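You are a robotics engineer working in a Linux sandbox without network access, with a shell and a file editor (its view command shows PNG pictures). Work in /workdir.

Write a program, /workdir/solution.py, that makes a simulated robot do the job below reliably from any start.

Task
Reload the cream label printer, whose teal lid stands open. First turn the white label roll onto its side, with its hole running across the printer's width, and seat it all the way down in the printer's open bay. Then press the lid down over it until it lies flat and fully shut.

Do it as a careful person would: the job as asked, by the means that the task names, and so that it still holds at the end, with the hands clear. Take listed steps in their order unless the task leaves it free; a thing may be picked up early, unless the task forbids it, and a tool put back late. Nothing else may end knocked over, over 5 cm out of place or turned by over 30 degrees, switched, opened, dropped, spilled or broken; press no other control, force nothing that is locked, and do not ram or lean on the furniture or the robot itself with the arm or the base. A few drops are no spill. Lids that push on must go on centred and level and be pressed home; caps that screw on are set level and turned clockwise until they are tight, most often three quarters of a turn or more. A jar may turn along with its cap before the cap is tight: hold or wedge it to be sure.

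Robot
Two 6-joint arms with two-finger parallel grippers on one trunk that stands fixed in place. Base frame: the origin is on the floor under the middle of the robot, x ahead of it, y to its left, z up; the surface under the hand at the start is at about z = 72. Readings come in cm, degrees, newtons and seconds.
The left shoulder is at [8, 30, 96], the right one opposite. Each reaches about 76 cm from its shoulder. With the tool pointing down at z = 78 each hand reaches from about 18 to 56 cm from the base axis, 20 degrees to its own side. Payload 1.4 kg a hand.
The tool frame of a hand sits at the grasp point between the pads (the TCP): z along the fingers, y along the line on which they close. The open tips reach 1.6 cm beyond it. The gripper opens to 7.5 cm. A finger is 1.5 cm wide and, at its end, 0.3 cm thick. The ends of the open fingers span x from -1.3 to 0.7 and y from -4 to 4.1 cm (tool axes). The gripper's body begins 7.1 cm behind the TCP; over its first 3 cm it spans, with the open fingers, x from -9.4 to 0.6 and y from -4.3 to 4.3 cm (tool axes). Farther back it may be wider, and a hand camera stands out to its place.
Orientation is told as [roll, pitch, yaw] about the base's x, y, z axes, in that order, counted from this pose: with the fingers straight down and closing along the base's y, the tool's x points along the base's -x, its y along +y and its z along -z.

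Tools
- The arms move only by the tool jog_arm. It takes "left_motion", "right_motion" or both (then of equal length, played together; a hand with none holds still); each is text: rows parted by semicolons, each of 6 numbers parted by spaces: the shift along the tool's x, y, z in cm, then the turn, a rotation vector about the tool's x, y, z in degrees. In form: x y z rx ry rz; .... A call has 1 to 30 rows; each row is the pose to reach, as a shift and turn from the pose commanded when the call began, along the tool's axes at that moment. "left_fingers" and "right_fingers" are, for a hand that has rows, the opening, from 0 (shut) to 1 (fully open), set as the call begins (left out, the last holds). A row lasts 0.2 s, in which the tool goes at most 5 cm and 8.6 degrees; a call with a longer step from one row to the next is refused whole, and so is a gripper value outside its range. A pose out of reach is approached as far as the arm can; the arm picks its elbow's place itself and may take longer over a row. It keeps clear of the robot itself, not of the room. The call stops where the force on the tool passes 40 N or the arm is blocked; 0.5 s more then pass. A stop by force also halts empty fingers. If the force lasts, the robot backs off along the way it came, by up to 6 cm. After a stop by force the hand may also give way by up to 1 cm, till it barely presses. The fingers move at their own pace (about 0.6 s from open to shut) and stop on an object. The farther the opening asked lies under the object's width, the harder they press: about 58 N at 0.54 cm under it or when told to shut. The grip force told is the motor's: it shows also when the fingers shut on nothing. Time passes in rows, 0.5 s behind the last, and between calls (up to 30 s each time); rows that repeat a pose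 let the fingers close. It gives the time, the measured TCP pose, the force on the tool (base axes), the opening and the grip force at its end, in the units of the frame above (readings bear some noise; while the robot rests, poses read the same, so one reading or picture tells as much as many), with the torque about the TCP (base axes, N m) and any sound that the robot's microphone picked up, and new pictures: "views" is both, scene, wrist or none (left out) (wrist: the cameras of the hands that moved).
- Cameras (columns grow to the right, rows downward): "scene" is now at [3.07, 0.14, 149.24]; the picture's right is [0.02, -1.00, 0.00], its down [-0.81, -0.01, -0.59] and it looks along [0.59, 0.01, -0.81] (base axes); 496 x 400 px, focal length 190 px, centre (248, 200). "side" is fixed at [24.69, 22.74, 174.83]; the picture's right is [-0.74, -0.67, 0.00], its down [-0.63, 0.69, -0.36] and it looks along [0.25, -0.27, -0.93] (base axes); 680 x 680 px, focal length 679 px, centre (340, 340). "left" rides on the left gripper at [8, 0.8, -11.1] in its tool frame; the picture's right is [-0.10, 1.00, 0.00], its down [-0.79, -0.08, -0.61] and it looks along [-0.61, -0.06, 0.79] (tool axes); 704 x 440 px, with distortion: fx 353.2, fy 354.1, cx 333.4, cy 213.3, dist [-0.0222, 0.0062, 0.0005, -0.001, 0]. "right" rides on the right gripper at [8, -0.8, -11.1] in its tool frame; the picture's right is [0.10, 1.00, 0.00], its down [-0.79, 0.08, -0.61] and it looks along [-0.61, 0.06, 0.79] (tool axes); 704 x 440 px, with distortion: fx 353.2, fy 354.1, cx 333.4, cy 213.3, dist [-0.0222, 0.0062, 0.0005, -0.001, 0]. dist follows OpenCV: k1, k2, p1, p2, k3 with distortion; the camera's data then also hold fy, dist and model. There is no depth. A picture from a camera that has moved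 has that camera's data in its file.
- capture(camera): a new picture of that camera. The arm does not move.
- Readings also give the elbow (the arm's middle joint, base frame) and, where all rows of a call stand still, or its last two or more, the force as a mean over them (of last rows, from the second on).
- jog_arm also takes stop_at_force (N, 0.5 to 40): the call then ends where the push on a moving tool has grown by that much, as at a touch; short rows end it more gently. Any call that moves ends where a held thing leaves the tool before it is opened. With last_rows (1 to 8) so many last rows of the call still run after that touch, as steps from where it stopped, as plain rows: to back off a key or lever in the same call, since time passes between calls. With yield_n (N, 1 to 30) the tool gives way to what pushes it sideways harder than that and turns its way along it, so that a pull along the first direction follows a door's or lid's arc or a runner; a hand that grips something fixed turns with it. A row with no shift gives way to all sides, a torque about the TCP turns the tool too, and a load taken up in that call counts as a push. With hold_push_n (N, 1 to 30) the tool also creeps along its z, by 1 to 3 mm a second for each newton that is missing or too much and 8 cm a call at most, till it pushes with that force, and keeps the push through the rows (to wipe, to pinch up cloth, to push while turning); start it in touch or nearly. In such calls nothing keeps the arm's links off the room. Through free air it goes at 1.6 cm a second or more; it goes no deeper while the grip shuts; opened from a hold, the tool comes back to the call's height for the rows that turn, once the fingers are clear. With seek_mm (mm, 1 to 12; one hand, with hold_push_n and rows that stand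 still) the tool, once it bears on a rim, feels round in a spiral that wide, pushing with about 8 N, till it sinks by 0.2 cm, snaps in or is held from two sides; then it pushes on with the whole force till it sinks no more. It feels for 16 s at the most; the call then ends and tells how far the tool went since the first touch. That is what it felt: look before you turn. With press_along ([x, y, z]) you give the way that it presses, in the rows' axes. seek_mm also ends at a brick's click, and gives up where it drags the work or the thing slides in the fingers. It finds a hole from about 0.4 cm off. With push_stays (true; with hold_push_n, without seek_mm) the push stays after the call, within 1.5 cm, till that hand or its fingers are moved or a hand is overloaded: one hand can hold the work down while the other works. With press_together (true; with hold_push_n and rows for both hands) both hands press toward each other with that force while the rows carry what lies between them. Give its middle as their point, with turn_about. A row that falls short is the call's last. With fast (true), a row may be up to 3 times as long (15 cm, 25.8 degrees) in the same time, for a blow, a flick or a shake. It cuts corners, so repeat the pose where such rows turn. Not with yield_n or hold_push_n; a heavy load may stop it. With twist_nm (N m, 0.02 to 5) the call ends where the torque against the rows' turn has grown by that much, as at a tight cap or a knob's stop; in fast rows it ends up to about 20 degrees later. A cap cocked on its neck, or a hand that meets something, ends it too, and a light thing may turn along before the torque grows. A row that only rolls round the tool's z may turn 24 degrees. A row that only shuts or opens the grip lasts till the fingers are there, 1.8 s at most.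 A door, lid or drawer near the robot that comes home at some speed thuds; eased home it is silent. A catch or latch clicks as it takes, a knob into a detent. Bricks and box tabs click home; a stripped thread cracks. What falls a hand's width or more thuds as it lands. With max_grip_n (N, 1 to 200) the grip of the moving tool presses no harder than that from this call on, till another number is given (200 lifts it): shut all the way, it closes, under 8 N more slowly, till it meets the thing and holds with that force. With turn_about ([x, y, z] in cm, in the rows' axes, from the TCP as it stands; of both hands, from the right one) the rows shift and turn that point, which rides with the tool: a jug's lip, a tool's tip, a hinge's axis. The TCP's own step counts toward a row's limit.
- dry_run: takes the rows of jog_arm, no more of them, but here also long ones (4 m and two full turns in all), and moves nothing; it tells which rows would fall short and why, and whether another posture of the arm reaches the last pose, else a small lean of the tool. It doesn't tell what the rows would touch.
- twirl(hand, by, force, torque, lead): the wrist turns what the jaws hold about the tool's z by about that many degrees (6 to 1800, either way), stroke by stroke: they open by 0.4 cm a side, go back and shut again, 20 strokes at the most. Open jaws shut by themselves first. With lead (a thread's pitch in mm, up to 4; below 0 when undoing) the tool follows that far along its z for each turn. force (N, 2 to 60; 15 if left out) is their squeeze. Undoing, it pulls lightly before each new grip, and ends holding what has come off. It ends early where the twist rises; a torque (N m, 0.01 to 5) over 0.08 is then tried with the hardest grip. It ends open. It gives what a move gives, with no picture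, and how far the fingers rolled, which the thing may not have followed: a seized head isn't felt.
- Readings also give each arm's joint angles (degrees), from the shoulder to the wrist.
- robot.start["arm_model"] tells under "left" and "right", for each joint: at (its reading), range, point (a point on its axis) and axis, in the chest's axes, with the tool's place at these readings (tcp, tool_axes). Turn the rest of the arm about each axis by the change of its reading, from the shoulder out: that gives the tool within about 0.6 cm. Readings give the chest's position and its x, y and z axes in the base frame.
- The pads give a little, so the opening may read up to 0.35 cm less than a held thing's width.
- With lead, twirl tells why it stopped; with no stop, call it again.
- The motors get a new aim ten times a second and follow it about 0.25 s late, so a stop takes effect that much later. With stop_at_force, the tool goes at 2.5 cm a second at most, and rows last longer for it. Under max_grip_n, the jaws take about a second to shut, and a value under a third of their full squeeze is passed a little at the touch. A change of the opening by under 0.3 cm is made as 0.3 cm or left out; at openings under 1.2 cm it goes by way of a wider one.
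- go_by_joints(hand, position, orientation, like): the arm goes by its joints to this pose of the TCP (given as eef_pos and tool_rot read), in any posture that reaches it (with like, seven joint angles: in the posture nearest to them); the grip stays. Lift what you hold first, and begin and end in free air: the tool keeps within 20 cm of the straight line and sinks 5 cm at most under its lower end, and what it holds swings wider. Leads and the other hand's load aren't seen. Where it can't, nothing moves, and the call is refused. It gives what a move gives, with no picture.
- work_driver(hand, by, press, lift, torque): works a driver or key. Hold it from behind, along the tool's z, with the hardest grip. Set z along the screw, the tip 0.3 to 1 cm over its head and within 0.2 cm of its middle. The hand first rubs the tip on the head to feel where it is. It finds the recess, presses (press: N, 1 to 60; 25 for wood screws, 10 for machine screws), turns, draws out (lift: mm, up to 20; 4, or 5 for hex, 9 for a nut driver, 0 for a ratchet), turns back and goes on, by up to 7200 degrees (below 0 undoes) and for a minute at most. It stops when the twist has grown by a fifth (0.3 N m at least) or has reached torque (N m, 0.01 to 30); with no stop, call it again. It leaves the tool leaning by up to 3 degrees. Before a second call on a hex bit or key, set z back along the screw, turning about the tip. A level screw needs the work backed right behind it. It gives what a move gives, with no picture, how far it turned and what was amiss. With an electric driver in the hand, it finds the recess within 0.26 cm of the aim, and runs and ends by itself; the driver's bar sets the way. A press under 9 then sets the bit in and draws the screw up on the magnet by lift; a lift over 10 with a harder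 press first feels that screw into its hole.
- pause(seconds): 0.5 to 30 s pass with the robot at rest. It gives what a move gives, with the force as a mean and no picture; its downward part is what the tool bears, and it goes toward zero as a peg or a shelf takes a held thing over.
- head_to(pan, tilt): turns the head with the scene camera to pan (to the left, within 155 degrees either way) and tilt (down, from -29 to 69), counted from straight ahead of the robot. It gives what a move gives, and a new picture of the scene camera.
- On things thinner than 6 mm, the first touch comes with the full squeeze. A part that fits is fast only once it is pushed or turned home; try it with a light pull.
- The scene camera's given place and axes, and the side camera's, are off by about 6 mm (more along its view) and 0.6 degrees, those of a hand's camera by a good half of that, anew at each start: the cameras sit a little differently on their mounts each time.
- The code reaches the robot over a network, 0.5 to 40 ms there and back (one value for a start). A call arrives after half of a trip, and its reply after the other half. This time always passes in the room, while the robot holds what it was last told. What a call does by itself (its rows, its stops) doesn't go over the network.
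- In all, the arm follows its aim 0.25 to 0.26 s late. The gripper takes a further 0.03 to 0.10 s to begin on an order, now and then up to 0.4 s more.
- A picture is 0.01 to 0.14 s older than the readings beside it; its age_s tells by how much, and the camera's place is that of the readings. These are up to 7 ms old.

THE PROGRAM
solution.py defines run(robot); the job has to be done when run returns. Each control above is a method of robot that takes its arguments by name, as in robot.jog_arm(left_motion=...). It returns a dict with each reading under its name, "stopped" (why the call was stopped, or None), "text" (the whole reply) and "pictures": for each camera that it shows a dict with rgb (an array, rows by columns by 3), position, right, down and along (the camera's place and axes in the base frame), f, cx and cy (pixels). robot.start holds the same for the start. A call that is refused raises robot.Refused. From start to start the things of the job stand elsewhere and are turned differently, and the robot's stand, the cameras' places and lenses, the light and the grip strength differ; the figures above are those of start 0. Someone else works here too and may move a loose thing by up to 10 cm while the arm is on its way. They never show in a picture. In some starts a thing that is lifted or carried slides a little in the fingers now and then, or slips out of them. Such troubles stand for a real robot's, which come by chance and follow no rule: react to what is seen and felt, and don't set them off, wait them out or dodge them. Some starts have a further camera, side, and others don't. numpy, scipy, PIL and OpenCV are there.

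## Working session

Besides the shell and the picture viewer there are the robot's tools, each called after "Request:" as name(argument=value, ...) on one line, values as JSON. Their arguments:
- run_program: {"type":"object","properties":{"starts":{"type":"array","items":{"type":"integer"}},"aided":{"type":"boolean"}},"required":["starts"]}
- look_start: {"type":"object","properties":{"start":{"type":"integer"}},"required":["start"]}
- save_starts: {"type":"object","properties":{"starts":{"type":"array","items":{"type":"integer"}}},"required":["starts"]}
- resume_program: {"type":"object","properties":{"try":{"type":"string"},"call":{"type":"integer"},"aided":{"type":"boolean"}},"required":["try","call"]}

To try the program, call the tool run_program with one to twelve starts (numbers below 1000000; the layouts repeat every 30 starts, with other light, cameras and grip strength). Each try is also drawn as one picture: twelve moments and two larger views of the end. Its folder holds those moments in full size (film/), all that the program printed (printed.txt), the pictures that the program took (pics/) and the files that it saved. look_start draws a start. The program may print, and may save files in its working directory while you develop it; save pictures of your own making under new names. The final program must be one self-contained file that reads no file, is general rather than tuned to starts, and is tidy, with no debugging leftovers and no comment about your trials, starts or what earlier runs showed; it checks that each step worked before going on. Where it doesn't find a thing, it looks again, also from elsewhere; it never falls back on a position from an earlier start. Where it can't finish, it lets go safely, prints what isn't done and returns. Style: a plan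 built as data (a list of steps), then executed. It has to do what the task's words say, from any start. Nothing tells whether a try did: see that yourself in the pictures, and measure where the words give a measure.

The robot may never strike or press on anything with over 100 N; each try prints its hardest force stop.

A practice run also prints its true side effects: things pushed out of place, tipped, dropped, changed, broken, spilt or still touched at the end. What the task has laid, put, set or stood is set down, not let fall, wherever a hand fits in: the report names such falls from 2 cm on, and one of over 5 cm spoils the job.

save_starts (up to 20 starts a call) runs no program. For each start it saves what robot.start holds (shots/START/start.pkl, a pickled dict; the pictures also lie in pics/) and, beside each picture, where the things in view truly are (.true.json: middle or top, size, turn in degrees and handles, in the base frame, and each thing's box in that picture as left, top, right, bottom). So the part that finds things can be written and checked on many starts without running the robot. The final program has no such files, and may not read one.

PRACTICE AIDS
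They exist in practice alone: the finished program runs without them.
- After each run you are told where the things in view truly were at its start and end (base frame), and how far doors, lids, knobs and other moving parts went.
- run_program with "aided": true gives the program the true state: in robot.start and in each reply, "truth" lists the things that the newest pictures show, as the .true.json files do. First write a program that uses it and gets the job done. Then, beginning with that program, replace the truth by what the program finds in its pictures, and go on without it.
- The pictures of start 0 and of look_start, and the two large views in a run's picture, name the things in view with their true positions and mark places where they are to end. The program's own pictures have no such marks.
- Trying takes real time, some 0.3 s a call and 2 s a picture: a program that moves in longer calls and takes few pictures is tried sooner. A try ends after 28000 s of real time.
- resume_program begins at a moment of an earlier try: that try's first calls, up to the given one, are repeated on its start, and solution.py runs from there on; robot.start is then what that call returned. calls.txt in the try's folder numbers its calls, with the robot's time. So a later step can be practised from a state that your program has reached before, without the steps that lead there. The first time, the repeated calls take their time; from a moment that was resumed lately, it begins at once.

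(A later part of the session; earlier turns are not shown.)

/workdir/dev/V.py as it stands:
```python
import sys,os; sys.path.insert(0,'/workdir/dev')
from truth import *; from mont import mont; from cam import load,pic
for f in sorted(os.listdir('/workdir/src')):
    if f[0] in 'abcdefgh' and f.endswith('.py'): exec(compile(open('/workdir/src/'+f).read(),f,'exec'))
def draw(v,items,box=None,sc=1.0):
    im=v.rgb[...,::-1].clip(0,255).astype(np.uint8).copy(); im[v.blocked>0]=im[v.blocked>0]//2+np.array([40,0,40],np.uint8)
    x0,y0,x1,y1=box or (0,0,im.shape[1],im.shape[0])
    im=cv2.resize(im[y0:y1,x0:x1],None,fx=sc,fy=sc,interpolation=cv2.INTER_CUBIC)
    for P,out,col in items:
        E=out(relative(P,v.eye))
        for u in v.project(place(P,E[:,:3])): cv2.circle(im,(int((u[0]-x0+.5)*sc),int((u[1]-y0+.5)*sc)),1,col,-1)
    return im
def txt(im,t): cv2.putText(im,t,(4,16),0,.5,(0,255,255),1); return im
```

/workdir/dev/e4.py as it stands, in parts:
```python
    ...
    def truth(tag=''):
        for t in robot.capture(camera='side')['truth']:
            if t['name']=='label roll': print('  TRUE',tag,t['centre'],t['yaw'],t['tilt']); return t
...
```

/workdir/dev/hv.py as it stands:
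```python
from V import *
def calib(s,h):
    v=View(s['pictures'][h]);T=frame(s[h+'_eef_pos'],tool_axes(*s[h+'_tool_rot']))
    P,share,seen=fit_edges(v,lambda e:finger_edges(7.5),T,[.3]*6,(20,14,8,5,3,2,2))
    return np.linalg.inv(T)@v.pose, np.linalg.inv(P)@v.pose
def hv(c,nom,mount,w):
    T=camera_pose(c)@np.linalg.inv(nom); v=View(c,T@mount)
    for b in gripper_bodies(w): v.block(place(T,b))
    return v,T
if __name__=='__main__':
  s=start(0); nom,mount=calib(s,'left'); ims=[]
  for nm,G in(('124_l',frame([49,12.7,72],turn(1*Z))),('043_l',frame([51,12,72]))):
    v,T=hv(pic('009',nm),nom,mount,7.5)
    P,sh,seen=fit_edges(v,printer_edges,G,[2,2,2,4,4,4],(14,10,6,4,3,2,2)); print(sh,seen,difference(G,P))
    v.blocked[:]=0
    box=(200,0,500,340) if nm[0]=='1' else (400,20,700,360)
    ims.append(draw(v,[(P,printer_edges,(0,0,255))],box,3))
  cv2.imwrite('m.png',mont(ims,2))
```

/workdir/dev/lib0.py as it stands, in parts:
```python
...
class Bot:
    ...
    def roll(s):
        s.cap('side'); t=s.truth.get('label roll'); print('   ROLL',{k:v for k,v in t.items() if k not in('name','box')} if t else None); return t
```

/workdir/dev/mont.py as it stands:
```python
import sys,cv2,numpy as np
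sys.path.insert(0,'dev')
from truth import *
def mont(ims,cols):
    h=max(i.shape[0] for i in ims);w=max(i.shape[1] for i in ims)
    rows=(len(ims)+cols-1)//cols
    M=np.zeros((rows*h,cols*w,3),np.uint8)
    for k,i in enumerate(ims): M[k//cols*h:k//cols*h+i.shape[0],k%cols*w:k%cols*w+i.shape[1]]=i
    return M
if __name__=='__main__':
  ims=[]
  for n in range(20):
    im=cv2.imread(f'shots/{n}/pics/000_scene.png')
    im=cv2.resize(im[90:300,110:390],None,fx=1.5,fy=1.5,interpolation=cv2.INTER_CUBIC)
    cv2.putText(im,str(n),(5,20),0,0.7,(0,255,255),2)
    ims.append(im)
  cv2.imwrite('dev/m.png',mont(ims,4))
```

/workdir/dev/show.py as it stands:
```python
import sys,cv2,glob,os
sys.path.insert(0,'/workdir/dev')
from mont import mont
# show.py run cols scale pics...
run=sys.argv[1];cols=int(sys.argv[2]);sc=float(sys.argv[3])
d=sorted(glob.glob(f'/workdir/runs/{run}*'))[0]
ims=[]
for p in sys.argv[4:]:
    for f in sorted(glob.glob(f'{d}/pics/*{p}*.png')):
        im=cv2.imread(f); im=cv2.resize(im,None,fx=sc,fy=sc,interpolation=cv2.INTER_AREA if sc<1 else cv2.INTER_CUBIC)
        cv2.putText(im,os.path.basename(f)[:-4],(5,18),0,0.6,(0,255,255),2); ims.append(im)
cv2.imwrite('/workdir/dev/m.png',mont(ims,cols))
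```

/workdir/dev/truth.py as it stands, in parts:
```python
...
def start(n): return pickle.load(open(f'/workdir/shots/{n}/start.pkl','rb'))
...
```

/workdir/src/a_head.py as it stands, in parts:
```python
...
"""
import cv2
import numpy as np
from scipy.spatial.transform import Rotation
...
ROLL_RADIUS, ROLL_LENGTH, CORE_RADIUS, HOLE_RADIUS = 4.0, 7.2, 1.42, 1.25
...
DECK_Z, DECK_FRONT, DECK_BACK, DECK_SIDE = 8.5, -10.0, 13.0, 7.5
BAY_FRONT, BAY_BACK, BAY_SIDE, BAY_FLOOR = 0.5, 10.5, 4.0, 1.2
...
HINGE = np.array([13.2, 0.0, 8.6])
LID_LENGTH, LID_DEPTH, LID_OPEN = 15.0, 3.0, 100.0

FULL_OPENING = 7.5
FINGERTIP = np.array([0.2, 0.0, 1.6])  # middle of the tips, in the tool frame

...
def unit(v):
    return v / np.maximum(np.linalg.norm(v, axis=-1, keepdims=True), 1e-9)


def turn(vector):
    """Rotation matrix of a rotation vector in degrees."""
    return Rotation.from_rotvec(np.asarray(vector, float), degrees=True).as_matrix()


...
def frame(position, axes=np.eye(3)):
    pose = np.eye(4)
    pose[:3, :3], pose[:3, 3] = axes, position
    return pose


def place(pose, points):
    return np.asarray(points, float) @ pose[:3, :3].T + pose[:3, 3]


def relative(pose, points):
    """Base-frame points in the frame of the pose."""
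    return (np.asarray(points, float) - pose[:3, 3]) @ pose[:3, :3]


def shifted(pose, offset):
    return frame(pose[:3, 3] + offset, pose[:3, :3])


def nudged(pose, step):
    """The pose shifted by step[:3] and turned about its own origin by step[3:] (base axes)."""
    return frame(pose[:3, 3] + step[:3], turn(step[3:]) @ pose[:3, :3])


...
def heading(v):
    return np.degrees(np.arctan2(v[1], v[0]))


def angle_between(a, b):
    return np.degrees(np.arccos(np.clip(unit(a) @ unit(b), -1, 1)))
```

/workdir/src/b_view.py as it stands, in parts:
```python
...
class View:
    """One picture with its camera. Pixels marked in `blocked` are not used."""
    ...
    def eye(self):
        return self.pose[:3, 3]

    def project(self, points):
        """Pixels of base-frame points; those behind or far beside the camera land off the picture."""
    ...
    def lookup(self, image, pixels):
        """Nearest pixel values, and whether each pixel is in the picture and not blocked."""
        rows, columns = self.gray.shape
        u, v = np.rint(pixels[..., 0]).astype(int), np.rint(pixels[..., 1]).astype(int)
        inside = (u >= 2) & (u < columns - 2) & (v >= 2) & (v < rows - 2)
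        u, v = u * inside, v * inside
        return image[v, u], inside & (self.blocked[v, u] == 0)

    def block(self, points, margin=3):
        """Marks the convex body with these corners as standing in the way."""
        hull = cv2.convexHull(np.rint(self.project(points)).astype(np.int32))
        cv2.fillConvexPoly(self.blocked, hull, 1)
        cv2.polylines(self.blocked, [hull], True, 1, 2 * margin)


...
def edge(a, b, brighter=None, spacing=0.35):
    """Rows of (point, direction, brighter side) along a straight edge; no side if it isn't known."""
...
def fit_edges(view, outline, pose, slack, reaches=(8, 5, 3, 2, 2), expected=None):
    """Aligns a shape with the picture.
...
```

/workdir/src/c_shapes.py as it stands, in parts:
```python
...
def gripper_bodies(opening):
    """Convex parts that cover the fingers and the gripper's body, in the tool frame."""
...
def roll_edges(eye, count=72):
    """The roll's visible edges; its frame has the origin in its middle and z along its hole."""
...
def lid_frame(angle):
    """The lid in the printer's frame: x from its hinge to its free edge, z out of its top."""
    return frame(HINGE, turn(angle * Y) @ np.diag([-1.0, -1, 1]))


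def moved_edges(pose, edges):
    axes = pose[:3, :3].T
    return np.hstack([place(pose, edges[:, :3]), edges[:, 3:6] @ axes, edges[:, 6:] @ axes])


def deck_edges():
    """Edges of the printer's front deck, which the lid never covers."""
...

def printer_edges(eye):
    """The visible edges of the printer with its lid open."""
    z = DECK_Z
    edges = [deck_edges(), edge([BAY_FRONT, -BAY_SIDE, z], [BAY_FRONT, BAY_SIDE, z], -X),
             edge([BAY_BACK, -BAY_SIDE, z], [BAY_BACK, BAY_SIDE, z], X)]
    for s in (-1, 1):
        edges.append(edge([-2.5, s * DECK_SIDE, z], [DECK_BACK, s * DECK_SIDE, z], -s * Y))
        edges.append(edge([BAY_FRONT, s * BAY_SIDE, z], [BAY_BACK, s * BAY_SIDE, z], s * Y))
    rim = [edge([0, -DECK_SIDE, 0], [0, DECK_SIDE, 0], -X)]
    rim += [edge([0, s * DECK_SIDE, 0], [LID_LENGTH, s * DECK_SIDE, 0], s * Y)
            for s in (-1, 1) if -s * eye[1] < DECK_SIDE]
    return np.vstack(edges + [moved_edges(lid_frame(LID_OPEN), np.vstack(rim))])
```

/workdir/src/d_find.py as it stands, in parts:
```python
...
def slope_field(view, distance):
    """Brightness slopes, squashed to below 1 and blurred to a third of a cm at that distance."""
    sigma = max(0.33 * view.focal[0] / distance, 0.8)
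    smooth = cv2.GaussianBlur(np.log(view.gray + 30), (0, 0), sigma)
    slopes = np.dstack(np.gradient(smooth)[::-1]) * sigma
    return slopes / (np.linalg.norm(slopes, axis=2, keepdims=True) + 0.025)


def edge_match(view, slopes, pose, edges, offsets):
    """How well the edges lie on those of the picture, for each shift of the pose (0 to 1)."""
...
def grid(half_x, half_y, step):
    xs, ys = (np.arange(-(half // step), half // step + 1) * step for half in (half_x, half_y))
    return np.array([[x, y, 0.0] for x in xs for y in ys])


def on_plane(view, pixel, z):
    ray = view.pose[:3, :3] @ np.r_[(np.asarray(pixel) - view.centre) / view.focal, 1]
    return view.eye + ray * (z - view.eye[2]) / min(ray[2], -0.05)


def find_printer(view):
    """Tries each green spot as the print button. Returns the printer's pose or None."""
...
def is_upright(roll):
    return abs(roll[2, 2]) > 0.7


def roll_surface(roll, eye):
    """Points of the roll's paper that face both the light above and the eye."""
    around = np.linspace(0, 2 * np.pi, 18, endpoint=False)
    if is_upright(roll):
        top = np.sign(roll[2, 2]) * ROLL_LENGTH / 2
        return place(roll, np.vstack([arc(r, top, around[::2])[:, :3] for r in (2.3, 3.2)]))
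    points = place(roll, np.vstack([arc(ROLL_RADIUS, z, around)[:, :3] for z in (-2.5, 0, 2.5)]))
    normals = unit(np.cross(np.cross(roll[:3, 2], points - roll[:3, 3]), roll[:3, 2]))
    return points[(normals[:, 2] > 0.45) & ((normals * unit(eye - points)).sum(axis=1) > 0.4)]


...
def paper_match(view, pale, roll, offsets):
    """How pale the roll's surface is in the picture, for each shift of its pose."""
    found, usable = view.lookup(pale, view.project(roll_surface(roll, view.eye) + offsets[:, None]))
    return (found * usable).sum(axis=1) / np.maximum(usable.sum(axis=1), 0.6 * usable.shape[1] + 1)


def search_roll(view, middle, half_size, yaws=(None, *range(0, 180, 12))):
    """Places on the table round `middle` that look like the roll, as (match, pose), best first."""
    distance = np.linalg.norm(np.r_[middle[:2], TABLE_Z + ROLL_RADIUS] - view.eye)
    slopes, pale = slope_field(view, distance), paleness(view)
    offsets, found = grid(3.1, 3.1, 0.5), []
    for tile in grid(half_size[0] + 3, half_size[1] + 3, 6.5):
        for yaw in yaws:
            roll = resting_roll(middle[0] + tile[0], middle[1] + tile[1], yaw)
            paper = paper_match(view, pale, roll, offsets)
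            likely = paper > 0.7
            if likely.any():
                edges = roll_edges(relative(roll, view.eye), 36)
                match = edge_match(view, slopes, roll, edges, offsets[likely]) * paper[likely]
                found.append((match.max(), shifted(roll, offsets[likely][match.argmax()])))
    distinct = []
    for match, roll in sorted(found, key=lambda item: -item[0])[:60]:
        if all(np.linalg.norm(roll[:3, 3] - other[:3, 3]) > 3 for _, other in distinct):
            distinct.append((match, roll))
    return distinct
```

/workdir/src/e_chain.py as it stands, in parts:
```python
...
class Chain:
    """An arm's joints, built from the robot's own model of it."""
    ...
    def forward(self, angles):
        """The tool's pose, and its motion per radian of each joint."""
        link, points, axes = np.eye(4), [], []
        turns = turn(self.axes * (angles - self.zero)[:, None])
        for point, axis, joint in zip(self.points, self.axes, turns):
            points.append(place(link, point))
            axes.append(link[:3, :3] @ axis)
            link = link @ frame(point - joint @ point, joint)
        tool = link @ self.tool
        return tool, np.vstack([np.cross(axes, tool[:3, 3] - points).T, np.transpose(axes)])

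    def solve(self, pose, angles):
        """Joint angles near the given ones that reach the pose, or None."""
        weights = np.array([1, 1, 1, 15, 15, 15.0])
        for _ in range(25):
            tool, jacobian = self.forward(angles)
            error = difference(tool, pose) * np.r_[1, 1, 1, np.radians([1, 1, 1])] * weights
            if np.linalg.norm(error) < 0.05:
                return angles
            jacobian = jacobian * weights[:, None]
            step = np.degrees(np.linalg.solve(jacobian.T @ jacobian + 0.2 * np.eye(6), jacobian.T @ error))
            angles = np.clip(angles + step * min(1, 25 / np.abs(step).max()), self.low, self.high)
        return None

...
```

View /workdir/dev/m.png

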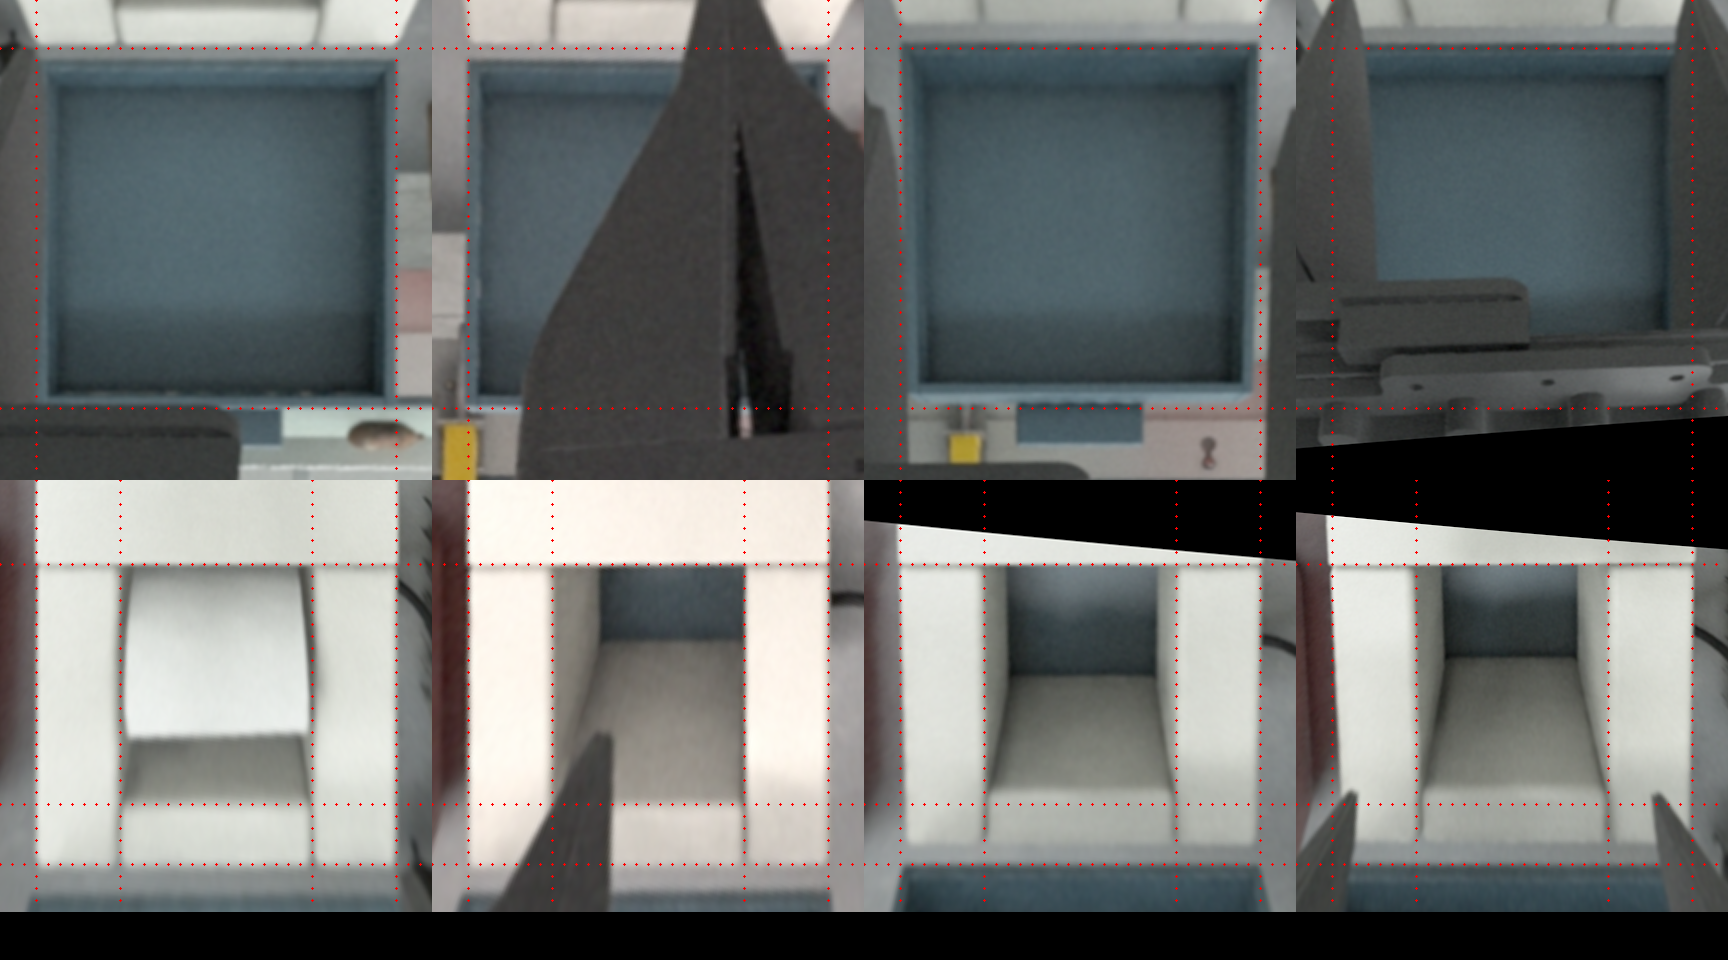

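```bash
cd /workdir; cat > solution.py <<'E'
import numpy as np
def run(robot):
    def j(rows,tag,**k):
        r=robot.jog_arm(left_motion=rows,**k)
        T={t['name']:t for t in robot.capture(camera='side')['truth']}
        print(tag,r['left_eef_pos'],'w',r['left_gripper_width'],'f',r['left_finger_force'],r['left_ft_force'],r['stopped'],r.get('heard'),T['label roll']['centre'],T['label printer']['centre'],T['label printer']['tilt'])
    z=';'.join(['0 0 0 0 0 0']*4)
    j(z,'still')
    j(z,'7.25',left_fingers=7.25/7.5)
    j(z,'shut',left_fingers=0)
    j(z,'7.1',left_fingers=7.1/7.5)
    j(z,'shut',left_fingers=0)
    j(z,'open3',left_fingers=1,max_grip_n=3)
    j(z,'still')
    up='%.2f 0 %.2f 0 0 0'%(-0.47*.7,-0.88*.7)
    for i in range(4): j(up+';'+up,'up')
E
```

```text
(no output)
```

Request:
resume_program(try="009_start0", call=99, aided=true)

```text
start 0: the program ran to its end; ended at 106 s after 22 calls; force stops 0; side effects: label roll is still touched; label printer is still touched; picture: runs/010_start0/film.png
truly, at the start (base frame, cm): label roll middle [39.1, -5.7, 75.6], turned -168.0 degrees; roll bay top [56.5, 12.0, 73.2], turned -90.0 degrees; printer lid middle [67.5, 12.0, 87.9], turned to 100.0 degrees (shut 0.0, open 100.0); print button middle [44.8, 7.8, 81.4], slid to -0.0 (shut 0.0, open 0.3); scrubbing brush middle [60.7, 28.0, 76.2], turned 0.0 degrees; label printer middle [51.0, 12.0, 76.2], turned -90.0 degrees; lot card middle [40.0, -50.0, 72.0], turned -90.0 degrees; sponge middle [59.0, 38.0, 73.6]; label printer cord middle [64.2, 25.6, 76.9]; pulp punnet middle [65.0, -27.0, 75.2], turned -92.0 degrees; stamp drawer middle [41.8, -32.0, 59.3], slid to 0.0 (shut 0.0, open 38.0); sweet potato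 middle [65.0, -41.1, 74.2], turned 6.0 degrees; sweet potato middle [65.0, -47.6, 74.3], turned 2.0 degrees; label drawer middle [41.8, 14.5, 59.3], slid to 0.0 (shut 0.0, open 38.0); red cull tub middle [64.5, -8.0, 78.0], turned -90.0 degrees; sweet potato middle [65.0, -53.9, 74.3], turned -2.0 degrees
truly, at the end (base frame, cm): label roll middle [56.6, 12.0, 77.4], turned -179.0 degrees; printer lid middle [67.5, 12.0, 87.9], turned to 100.0 degrees (shut 0.0, open 100.0); label printer middle [51.0, 12.0, 76.2], turned -90.0 degrees; print button middle [44.8, 7.8, 81.4], slid to -0.0 (shut 0.0, open 0.3); label printer cord middle [64.2, 25.6, 76.9]; scrubbing brush middle [60.7, 28.0, 76.2], turned 0.0 degrees; red cull tub middle [64.5, -8.0, 78.0], turned -90.0 degrees; label printer plug middle [75.0, 26.0, 74.1], turned -90.0 degrees; lot card middle [40.0, -50.0, 72.0], turned -90.0 degrees; label drawer middle [41.8, 14.5, 59.3], slid to 0.0 (shut 0.0, open 38.0); sponge middle [59.0, 38.0, 73.6]; pulp punnet middle [65.0, -27.0, 75.2], turned -92.0 degrees; stamp drawer middle [41.8, -32.0, 59.3], slid to 0.0 (shut 0.0, open 38.0); sweet potato middle [65.0, -41.1, 74.2], turned 6.0 degrees; spray bottle middle [75.0, 39.0, 85.5], turned -90.0 degrees; sweet potato middle [65.0, -47.6, 74.3], turned 2.0 degrees
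truly, parts that move: printer lid turns from 0 (shut) to 100 (open) degrees: 100 at the start, 100 to 100 on the way, 100 at the end; print button slides from 0 (shut) to 3 (open) mm: -0 at the start, -0 to -0 on the way, -0 at the end; stamp drawer slides from 0 (shut) to 380 (open) mm: 0 at the start, 0 to 0 on the way, 0 at the end; label drawer slides from 0 (shut) to 380 (open) mm: 0 at the start, 0 to 0 on the way, 0 at the end
still [56.22, 12.25, 81.4] w 7.18 f 57.9 [-4.7, 1.5, 4.1] None None [56.7, 12.0, 77.4] [51.0, 12.0, 76.2] 0
7.25 [56.14, 12.19, 81.47] w 7.18 f 0.1 [0.9, -0.4, -0.4] None None [56.7, 12.0, 77.4] [51.0, 12.0, 76.2] 0
shut [56.13, 12.18, 81.47] w 7.18 f 57.7 [0.2, 0.2, 0.4] None None [56.7, 12.0, 77.4] [51.0, 12.0, 76.2] 0
7.1 [56.13, 12.18, 81.47] w 7.18 f 6.3 [-0.2, -0.3, 0.2] None None [56.7, 12.0, 77.4] [51.0, 12.0, 76.2] 0
shut [56.13, 12.18, 81.47] w 7.18 f 57.6 [0.9, 0.0, -0.1] None None [56.7, 12.0, 77.4] [51.0, 12.0, 76.2] 0
open3 [56.13, 12.18, 81.47] w 7.18 f 0.0 [0.4, 0.1, 0.0] None None [56.7, 12.0, 77.4] [51.0, 12.0, 76.2] 0
still [56.13, 12.18, 81.47] w 7.18 f 0.0 [0.8, 0.2, 0.3] None None [56.7, 12.0, 77.4] [51.0, 12.0, 76.2] 0
up [56.18, 12.23, 81.45] w 7.18 f 0.1 [-7.2, 3.3, 0.7] None None [56.7, 12.0, 77.4] [51.0, 12.0, 76.2] 0
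up [56.17, 12.21, 81.48] w 7.18 f 0.1 [-9.2, 2.9, -3.2] None None [56.7, 12.0, 77.4] [51.0, 12.0, 76.2] 0
up [56.16, 12.19, 81.52] w 7.18 f 0.0 [-8.1, 3.8, -4.4] None None [56.6, 12.0, 77.4] [51.0, 12.0, 76.2] 0
up [56.2, 12.22, 81.55] w 7.18 f 0.0 [-7.0, 3.2, -6.4] None None [56.6, 12.0, 77.4] [51.0, 12.0, 76.2] 0
```

```bash
cd /workdir; cut -c1-200 runs/008_start3/printed.txt; python3 dev/show.py 008 3 0.75 left; ls runs/008_start3/pics | grep -c left.png
```

```text
pre    cmd [ 59.9  14.6 100.4] at [59.96, 14.55, 101.01] [-0.4, -70.6, -14.3] F [-2.0, -0.3, 1.6] w 0.0  {}
over   cmd [71.9 11.6 98.4] at [71.8, 11.51, 98.77] [-0.5, -70.4, -14.2] F [-10.2, 2.5, -1.2] w 0.0  {}
   err [-0.13  0.08 -0.67] [ 0.1  1.  -0.1]
touch  cmd [70.7 12.  94.2] at [70.73, 11.87, 95.07] [-0.2, -57.0, -15.0] F [-5.4, 2.1, -0.8] w 0.0  {}
    LID 100.0 [51.0, 7.0, 76.2] -90.0
th95   cmd [68.9 12.1 94.3] at [69.53, 11.86, 94.53] [-0.7, -56.3, -14.7] F [11.1, -3.4, 1.8] w 0.0  {}
    LID 97.4 [51.0, 7.0, 76.2] -90.0
th90   cmd [67.5 12.1 94.6] at [68.33, 11.84, 94.88] [-0.5, -54.2, -14.9] F [9.7, -2.4, 1.5] w 0.0  {}
    LID 92.8 [51.0, 7.0, 76.2] -90.0
th80   cmd [65.  12.1 95.1] at [65.76, 11.82, 95.28] [-0.1, -48.3, -15.2] F [1.4, -0.2, -1.0] w 0.0  {}
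    LID 82.9 [51.0, 7.0, 76.2] -90.0
th70   cmd [62.6 12.  95.2] at [63.1, 11.89, 95.29] [0.0, -41.8, -15.1] F [2.8, -0.3, 0.9] w 0.0  {}
    LID 72.8 [51.0, 7.0, 76.2] -90.0
th60   cmd [60.3 11.9 94.7] at [60.32, 11.96, 94.41] [0.0, -35.0, -15.1] F [-4.1, 1.5, -1.8] w 0.0  {}
    LID 60.9 [51.0, 7.0, 76.2] -90.0
th45   cmd [56.7 11.9 92.9] at [56.73, 12.06, 92.06] [-0.1, -30.5, -15.2] F [7.3, -1.5, 0.4] w 0.0  {'heard': 'click'}
    LID -0.0 [51.0, 7.0, 76.2] -90.0
th30   cmd [53.6 12.  90.2] at [53.46, 12.09, 89.48] [-0.2, -26.6, -14.9] F [-4.5, 2.1, -0.8] w 0.0  {}
    LID -0.0 [51.0, 7.0, 76.2] -90.0
th20   cmd [52. 12. 88.] at [51.96, 12.23, 87.45] [0.0, -24.2, -15.1] F [6.4, -2.2, 0.0] w 0.0  {}
    LID -0.0 [51.0, 7.0, 76.2] -90.0
th10   cmd [50.8 12.  85.6] at [51.13, 11.97, 86.21] [-0.2, -23.2, -15.0] F [0.3, 0.3, 3.0] w 0.0  {}
    LID -0.0 [51.0, 7.0, 76.2] -90.0
th5    cmd [50.4 12.  84.3] at [50.56, 12.09, 84.83] [0.0, -21.9, -15.1] F [-3.4, 1.7, 0.8] w 0.0  {}
    LID -0.0 [51.0, 7.0, 76.2] -90.0
th0    cmd [50. 12. 83.] at [50.39, 12.05, 84.39] [0.0, -21.5, -15.2] F [1.5, 0.1, 5.4] w 0.0  {}
    LID -0.0 [51.0, 7.0, 76.2] -90.0
press  cmd [50. 12. 82.] at [50.41, 12.06, 84.34] [0.0, -21.5, -15.2] F [-1.0, 0.8, 9.3] w 0.0  {}
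    LID -0.0 [51.0, 7.0, 76.2] -90.0
press  cmd [50. 12. 81.] at [50.42, 12.08, 84.32] [0.1, -21.7, -15.2] F [0.1, 0.3, 14.0] w 0.0  {}
    LID -0.0 [51.0, 7.0, 76.2] -90.0
press  cmd [50. 12. 80.] at [50.44, 12.08, 84.29] [0.3, -21.8, -15.2] F [-2.7, 0.9, 16.9] w 0.0  {}
    LID -0.0 [51.0, 7.0, 76.2] -90.0
press  cmd [50. 12. 79.] at [50.46, 12.14, 84.26] [0.3, -22.0, -15.2] F [-4.9, 1.2, 20.9] w 0.0  {}
    LID -0.0 [51.0, 7.0, 76.2] -90.0
press  cmd [50. 12. 78.] at [50.48, 12.17, 84.22] [0.3, -22.4, -15.2] F [-6.1, 2.2, 23.6] w 0.0  {}
    LID -0.0 [51.0, 7.0, 76.2] -90.0
up     cmd [50. 12. 88.] at [50.04, 12.23, 87.04] [0.5, -19.2, -15.3] F [-3.2, 1.4, -2.9] w 0.0  {}
    LID -0.0 [51.0, 7.0, 76.2] -90.0
8
```

View /workdir/dev/m.png

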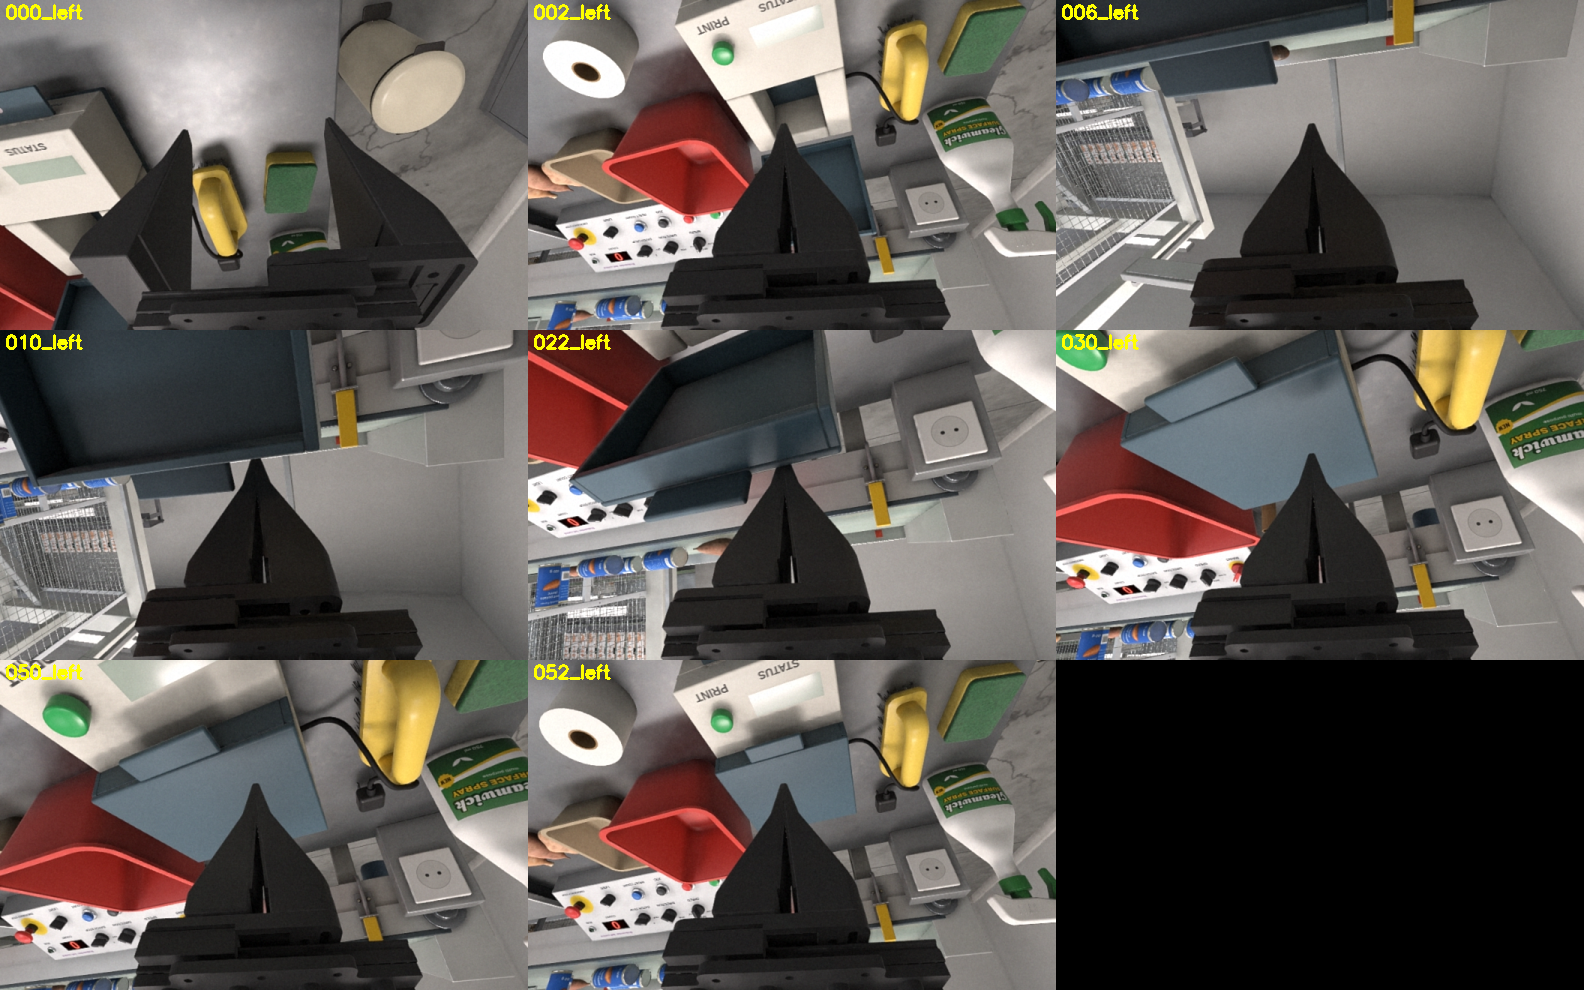

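```bash
cd /workdir; python3 - <<'E'
import re
p='src/c_shapes.py'; t=open(p).read()
i=t.index('def printer_edges(eye):')
t=t[:i]+'''def printer_edges(eye):
    """The visible edges of the printer with its lid open."""
    z = DECK_Z
    edges = [deck_edges(), edge([BAY_FRONT, -BAY_SIDE, z], [BAY_FRONT, BAY_SIDE, z], -X),
             edge([BAY_BACK, -BAY_SIDE, z], [BAY_BACK, BAY_SIDE, z], X),
             edge([DECK_BACK, -DECK_SIDE, z], [DECK_BACK, DECK_SIDE, z], -X)]
    for s in (-1, 1):
        edges.append(edge([-2.5, s * DECK_SIDE, z], [DECK_BACK, s * DECK_SIDE, z], -s * Y))
        edges.append(edge([BAY_FRONT, s * BAY_SIDE, z], [BAY_BACK, s * BAY_SIDE, z], s * Y))
    rim = [edge([LID_START, -DECK_SIDE, 0], [LID_START, DECK_SIDE, 0], -X)]
    rim += [edge([LID_START, s * DECK_SIDE, 0], [LID_LENGTH, s * DECK_SIDE, 0], s * Y)
            for s in (-1, 1) if -s * eye[1] < DECK_SIDE]
    return np.vstack(edges + [moved_edges(lid_frame(LID_OPEN), np.vstack(rim))])


def lid_edges(angle):
    """Edges of a lid that is shut or nearly so, as seen from the front, in the printer's frame."""
    front, top = LID_LENGTH, LID_DEPTH
    edges = [edge([front, -DECK_SIDE, 0], [front, DECK_SIDE, 0], -Z)]
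    for s in (-1, 1):
        edges.append(edge([front, s * LID_TAB, top], [front, s * DECK_SIDE, top], -X))
        edges.append(edge([LID_START, s * DECK_SIDE, top], [front, s * DECK_SIDE, top]))
    return moved_edges(lid_frame(angle), np.vstack(edges))


def seated_roll_edges(printer, roll):
    """The outline of a roll in the bay, without the parts that the deck hides."""
    def outline(eye):
        edges = roll_edges(eye, 144)
        points, seen_from = relative(printer, place(roll, edges[:, :3])), relative(printer, place(roll, eye))
        rise = np.maximum(DECK_Z - points[:, 2], 0) / (seen_from[2] - points[:, 2])
        return edges[points[:, 0] + rise * (seen_from[0] - points[:, 0]) > BAY_FRONT + 0.5]
    return outline
'''
open(p,'w').write(t)
p='src/a_head.py'; t=open(p).read()
t=t.replace("LID_LENGTH, LID_DEPTH, LID_OPEN = 15.0, 3.0, 100.0","LID_START, LID_LENGTH, LID_DEPTH, LID_TAB, LID_OPEN = 0.5, 15.0, 3.0, 3.0, 100.0")
t=t.replace("FINGERTIP = np.array([0.2, 0.0, 1.6])  # middle of the tips, in the tool frame","FINGERTIP = np.array([0.5, 0.0, 1.6])  # the tips' lowest corner when the tool leans out, in the tool frame")
t=t.replace("import cv2\n","from collections import namedtuple\n\nimport cv2\n")
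open(p,'w').write(t)
p='src/d_find.py'; t=open(p).read()
t=t.replace('''def on_plane(''','''def locate(view, outline, guess, spread, slack):
    """Looks for a shape up to `spread` cm across the line of sight from a guess, and fits it.

    Returns its pose and the share of its edges in view that the picture bears out.
    """
    sight = guess[:3, 3] - view.eye
    across = unit(np.cross(sight, view.pose[:3, 1]))
    offsets = grid(spread, spread, 0.3) @ np.array([across, np.cross(unit(sight), across), unit(sight)])
    slopes, fits = slope_field(view, np.linalg.norm(sight)), []
    for spin in (0, -slack[5], slack[5]):
        pose = nudged(guess, np.r_[0, 0, 0, spin * unit(sight)])
        match = edge_match(view, slopes, pose, outline(relative(pose, view.eye)), offsets)
        pose = shifted(pose, offsets[match.argmax()])
        fits.append(fit_edges(view, outline, pose, slack, (12, 8, 5, 3, 2, 2), expected=guess))
    pose, share, seen = max(fits, key=lambda fit: fit[1] ** 2 * fit[2])
    return pose, share if seen >= 35 else 0.0


def on_plane(''')
t=t.replace('''def roll_surface(''','''def levelled(roll):
    """The roll's axes, turned the least so that it stands or lies level."""
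    hole = roll[:3, 2]
    level = np.sign(hole[2]) * Z if is_upright(roll) else hole * [1, 1, 0]
    return turn(unit(np.cross(hole, level)) * angle_between(hole, level)) @ roll[:3, :3]


def roll_surface(''')
t=t.replace('''def search_roll(''','''def hole_match(view, roll, offsets):
    """How dark the hole of an upright roll is against its paper (0 to 1), for each shift of its pose."""
    paper = view.lookup(view.gray, view.project(roll_surface(roll, view.eye) + offsets[:, None]))[0]
    hole = view.lookup(view.gray, view.project(roll[:3, 3] + ROLL_LENGTH / 2 * Z + offsets))[0]
    return np.clip(1.5 - 2 * hole / (np.median(paper, axis=1) + 1), 0, 1)


def search_roll(''')
t=t.replace('''            paper = paper_match(view, pale, roll, offsets)
            likely = paper > 0.7
            if likely.any():
                edges = roll_edges(relative(roll, view.eye), 36)
                match = edge_match(view, slopes, roll, edges, offsets[likely]) * paper[likely]
''','''            paper = paper_match(view, pale, roll, offsets)
            likely = paper > 0.7
            if likely.any():
                edges = roll_edges(relative(roll, view.eye), 36)
                match = edge_match(view, slopes, roll, edges, offsets[likely]) * paper[likely]
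                if yaw is None:
                    match *= 0.7 + 0.8 * hole_match(view, roll, offsets[likely])
''')
open(p,'w').write(t)
p='src/e_chain.py'; t=open(p).read()
t=t.replace('''        """The tool's pose, and its motion per radian of each joint."""''','''        """The tool's pose, its motion per radian of each joint, and the joints' places."""''')
t=t.replace("np.transpose(axes)])\n","np.transpose(axes)]), points\n").replace("tool, jacobian = self.forward","tool, jacobian, _ = self.forward")
open(p,'w').write(t)
E
cat > dev/a.py <<'E'
from hv import *
import time
def scene_view(s,Pr=None):
    v=View(s['pictures']['scene'])
    for h in('left','right'):
        c=Chain(s,h); T,_,pts=c.forward(c.zero)
        for b in gripper_bodies(7.5): v.block(place(T,b),2)
        pts=np.array(pts[1:]+[place(T,[0,0,-8])]); cube=np.array([[x,y,z] for x in(-1,1) for y in(-1,1) for z in(-1,1)])*3.5
        for a,b in zip(pts,pts[1:]): v.block(np.vstack([a+cube,b+cube]),2)
    return v
ims=[]
for n in range(40):
    s=start(n);T=truth(n);v=scene_view(s);t=time.time()
    P=find_printer(v); P,sh,_=fit_edges(v,printer_edges,P,[1,1,.2,.5,.5,3],(3,2,2))
    v.block(place(P,[[x,y,z] for x in(-10,13) for y in(-7.5,7.5) for z in(0,8.5)]),0)
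    c=search_roll(v,[34,-5],(20,40))
    tr=np.array(T['label roll']['centre'])
    print(n,'pr',(P[:2,3]-T['label printer']['centre'][:2]).round(1),round(heading(P[:,0]),1),round(sh,2),[(round(m,2),'U' if is_upright(r) else 'L','*' if np.linalg.norm(r[:3,3]-tr)<3 else r[:2,3].round().tolist()) for m,r in c[:3]],round(time.time()-t,1))
    if n<6: ims.append(draw(v,[(P,printer_edges,(0,0,255)),(c[0][1],roll_edges,(0,255,0))]))
cv2.imwrite('m.png',mont(ims,3))
E
cd dev; python3 a.py | sed 's/np.float64//g'
```

```text
0 pr [ 0.1 -0.1] -0.3 0.96 [((0.67), 'U', '*'), ((0.28), 'L', [34.0, -5.0]), ((0.27), 'L', [26.0, 9.0])] 1.8
1 pr [0.1 1.1] -0.2 0.94 [((0.94), 'U', '*'), ((0.38), 'L', [56.0, -22.0]), ((0.3), 'L', [52.0, -23.0])] 1.8
2 pr [-0.4 -0.4] -0.3 0.95 [((0.82), 'U', '*'), ((0.33), 'L', [56.0, -24.0]), ((0.3), 'L', [36.0, -4.0])] 1.7
3 pr [-0.8  0.2] -0.3 0.9 [((0.87), 'U', '*'), ((0.33), 'L', [38.0, -5.0]), ((0.28), 'L', [26.0, 6.0])] 1.8
4 pr [ 0.3 -0.1] -0.1 0.92 [((0.74), 'U', '*'), ((0.3), 'L', [56.0, -24.0]), ((0.29), 'L', [24.0, 8.0])] 1.9
5 pr [0.4 0.7] -0.2 0.93 [((0.77), 'U', '*'), ((0.3), 'L', [27.0, 7.0]), ((0.27), 'L', [28.0, -8.0])] 1.8
6 pr [ 0.6 -0.5] -0.1 0.92 [((0.62), 'U', '*'), ((0.32), 'L', [29.0, -15.0]), ((0.29), 'L', [28.0, -2.0])] 1.8
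7 pr [ 0.4 -0.1] -0.5 0.92 [((1.0), 'U', '*'), ((0.33), 'L', [52.0, -23.0]), ((0.25), 'L', [32.0, -10.0])] 1.5
8 pr [0.3 0.1] 0.3 0.9 [((0.72), 'U', '*'), ((0.32), 'L', [56.0, -22.0]), ((0.27), 'L', [34.0, -12.0])] 1.7
9 pr [-1.3 -0.8] -0.6 0.9 [((1.01), 'U', '*'), ((0.36), 'L', [56.0, -24.0]), ((0.27), 'L', [32.0, -14.0])] 1.6
10 pr [0.5 0.8] 0.7 0.94 [((0.92), 'U', '*'), ((0.31), 'L', [43.0, -19.0]), ((0.3), 'L', [23.0, 6.0])] 1.9
11 pr [-0.1  0.5] -0.4 0.95 [((0.72), 'U', '*'), ((0.35), 'L', [52.0, -22.0]), ((0.3), 'L', [22.0, -11.0])] 1.9
12 pr [ 1.  -0.2] -0.2 0.9 [((0.7), 'U', '*'), ((0.31), 'L', [30.0, -0.0]), ((0.3), 'L', [56.0, -24.0])] 1.9
13 pr [-0.8 -1. ] 0.0 0.92 [((0.82), 'U', '*'), ((0.38), 'L', [56.0, -24.0]), ((0.31), 'L', [41.0, -18.0])] 1.8
14 pr [0.8 0.9] 0.0 0.91 [((0.87), 'U', '*'), ((0.29), 'L', [23.0, 12.0]), ((0.29), 'L', [54.0, -24.0])] 2.0
15 pr [ 0.4 -0.7] -0.1 0.9 [((0.63), 'U', '*'), ((0.3), 'L', [29.0, 2.0]), ((0.28), 'L', [48.0, -17.0])] 1.9
16 pr [0.7 0.1] -0.1 0.92 [((1.01), 'U', '*'), ((0.3), 'L', [53.0, -28.0]), ((0.3), 'L', [32.0, -13.0])] 1.8
17 pr [0.3 0.4] -0.2 0.9 [((0.82), 'U', '*'), ((0.31), 'L', [52.0, -28.0]), ((0.3), 'L', [33.0, -2.0])] 1.8
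18 pr [ 0.5 -0.7] -0.5 0.92 [((0.84), 'U', '*'), ((0.26), 'L', [31.0, -8.0]), ((0.26), 'L', [23.0, -1.0])] 1.6
19 pr [-0.7  0.3] -0.8 0.9 [((0.56), 'U', '*'), ((0.28), 'L', [38.0, -41.0]), ((0.28), 'L', [56.0, -18.0])] 1.9
20 pr [-0.3 -0.1] -0.3 0.93 [((0.78), 'U', '*'), ((0.4), 'L', [56.0, -24.0]), ((0.29), 'L', [46.0, -18.0])] 1.9
21 pr [ 0.5 -0.1] -0.6 0.89 [((0.59), 'U', '*'), ((0.3), 'L', [34.0, -4.0]), ((0.29), 'L', [28.0, 8.0])] 2.0
22 pr [-0.4  0.8] -0.4 0.94 [((0.7), 'U', '*'), ((0.38), 'L', [56.0, -16.0]), ((0.27), 'L', [24.0, 10.0])] 2.1
23 pr [0.8 0.4] -0.2 0.93 [((0.73), 'U', '*'), ((0.32), 'L', [56.0, -18.0]), ((0.28), 'L', [23.0, -2.0])] 2.1
24 pr [0.2 0.6] 0.0 0.91 [((0.67), 'U', '*'), ((0.32), 'L', [56.0, -22.0]), ((0.3), 'L', [23.0, -2.0])] 1.8
25 pr [ 0.1 -0.7] -0.4 0.91 [((0.57), 'U', '*'), ((0.34), 'L', [56.0, -24.0]), ((0.31), 'L', [22.0, -4.0])] 2.0
26 pr [-0.5  0.2] 0.0 1.0 [((0.78), 'U', '*'), ((0.36), 'L', [52.0, -22.0]), ((0.3), 'L', [22.0, 1.0])] 1.8
27 pr [ 0.9 -0.5] -0.9 0.93 [((0.6), 'U', '*'), ((0.34), 'L', [56.0, -20.0]), ((0.31), 'L', [24.0, 3.0])] 1.9
28 pr [ 0.2 -0. ] -0.1 0.93 [((0.83), 'U', '*'), ((0.32), 'L', [41.0, -18.0]), ((0.31), 'L', [22.0, 12.0])] 1.8
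29 pr [ 0.8 -0.9] -0.6 0.9 [((0.66), 'U', '*'), ((0.27), 'L', [39.0, -2.0]), ((0.27), 'L', [40.0, -44.0])] 1.9
30 pr [0.1 0.3] -0.3 0.9 [((0.8), 'U', '*'), ((0.27), 'L', [36.0, -46.0]), ((0.27), 'L', [40.0, 2.0])] 1.7
31 pr [ 0.8 -0.4] -0.1 0.91 [((0.72), 'U', '*'), ((0.3), 'L', [49.0, 3.0]), ((0.3), 'L', [23.0, 9.0])] 2.2
32 pr [ 0.2 -0.3] -0.3 0.92 [((0.82), 'U', '*'), ((0.35), 'L', [56.0, -24.0]), ((0.32), 'L', [36.0, -4.0])] 1.9
33 pr [-0.4 -1.7] -0.2 0.94 [((0.85), 'U', '*'), ((0.29), 'L', [39.0, -6.0]), ((0.29), 'L', [40.0, -16.0])] 1.8
34 pr [-0.8  0. ] 0.2 0.96 [((0.87), 'U', '*'), ((0.38), 'L', [56.0, -23.0]), ((0.33), 'L', [23.0, 8.0])] 1.7
35 pr [-0.1  1.6] 0.0 0.96 [((0.75), 'U', '*'), ((0.27), 'L', [32.0, -8.0]), ((0.27), 'L', [28.0, -8.0])] 1.6
36 pr [-0.9 -0.5] -0.5 0.9 [((0.62), 'U', '*'), ((0.29), 'L', [28.0, -14.0]), ((0.29), 'L', [28.0, 0.0])] 1.8
37 pr [-1.1 -0.2] 0.0 0.9 [((0.95), 'U', '*'), ((0.4), 'L', [51.0, -22.0]), ((0.31), 'L', [38.0, -16.0])] 1.5
38 pr [-0.9 -0.4] -0.7 0.9 [((0.76), 'U', '*'), ((0.34), 'L', [56.0, -23.0]), ((0.28), 'L', [22.0, -10.0])] 1.8
39 pr [-1.3  0.3] -0.6 0.97 [((0.94), 'U', '*'), ((0.34), 'L', [55.0, -22.0]), ((0.32), 'L', [22.0, 10.0])] 1.7
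```

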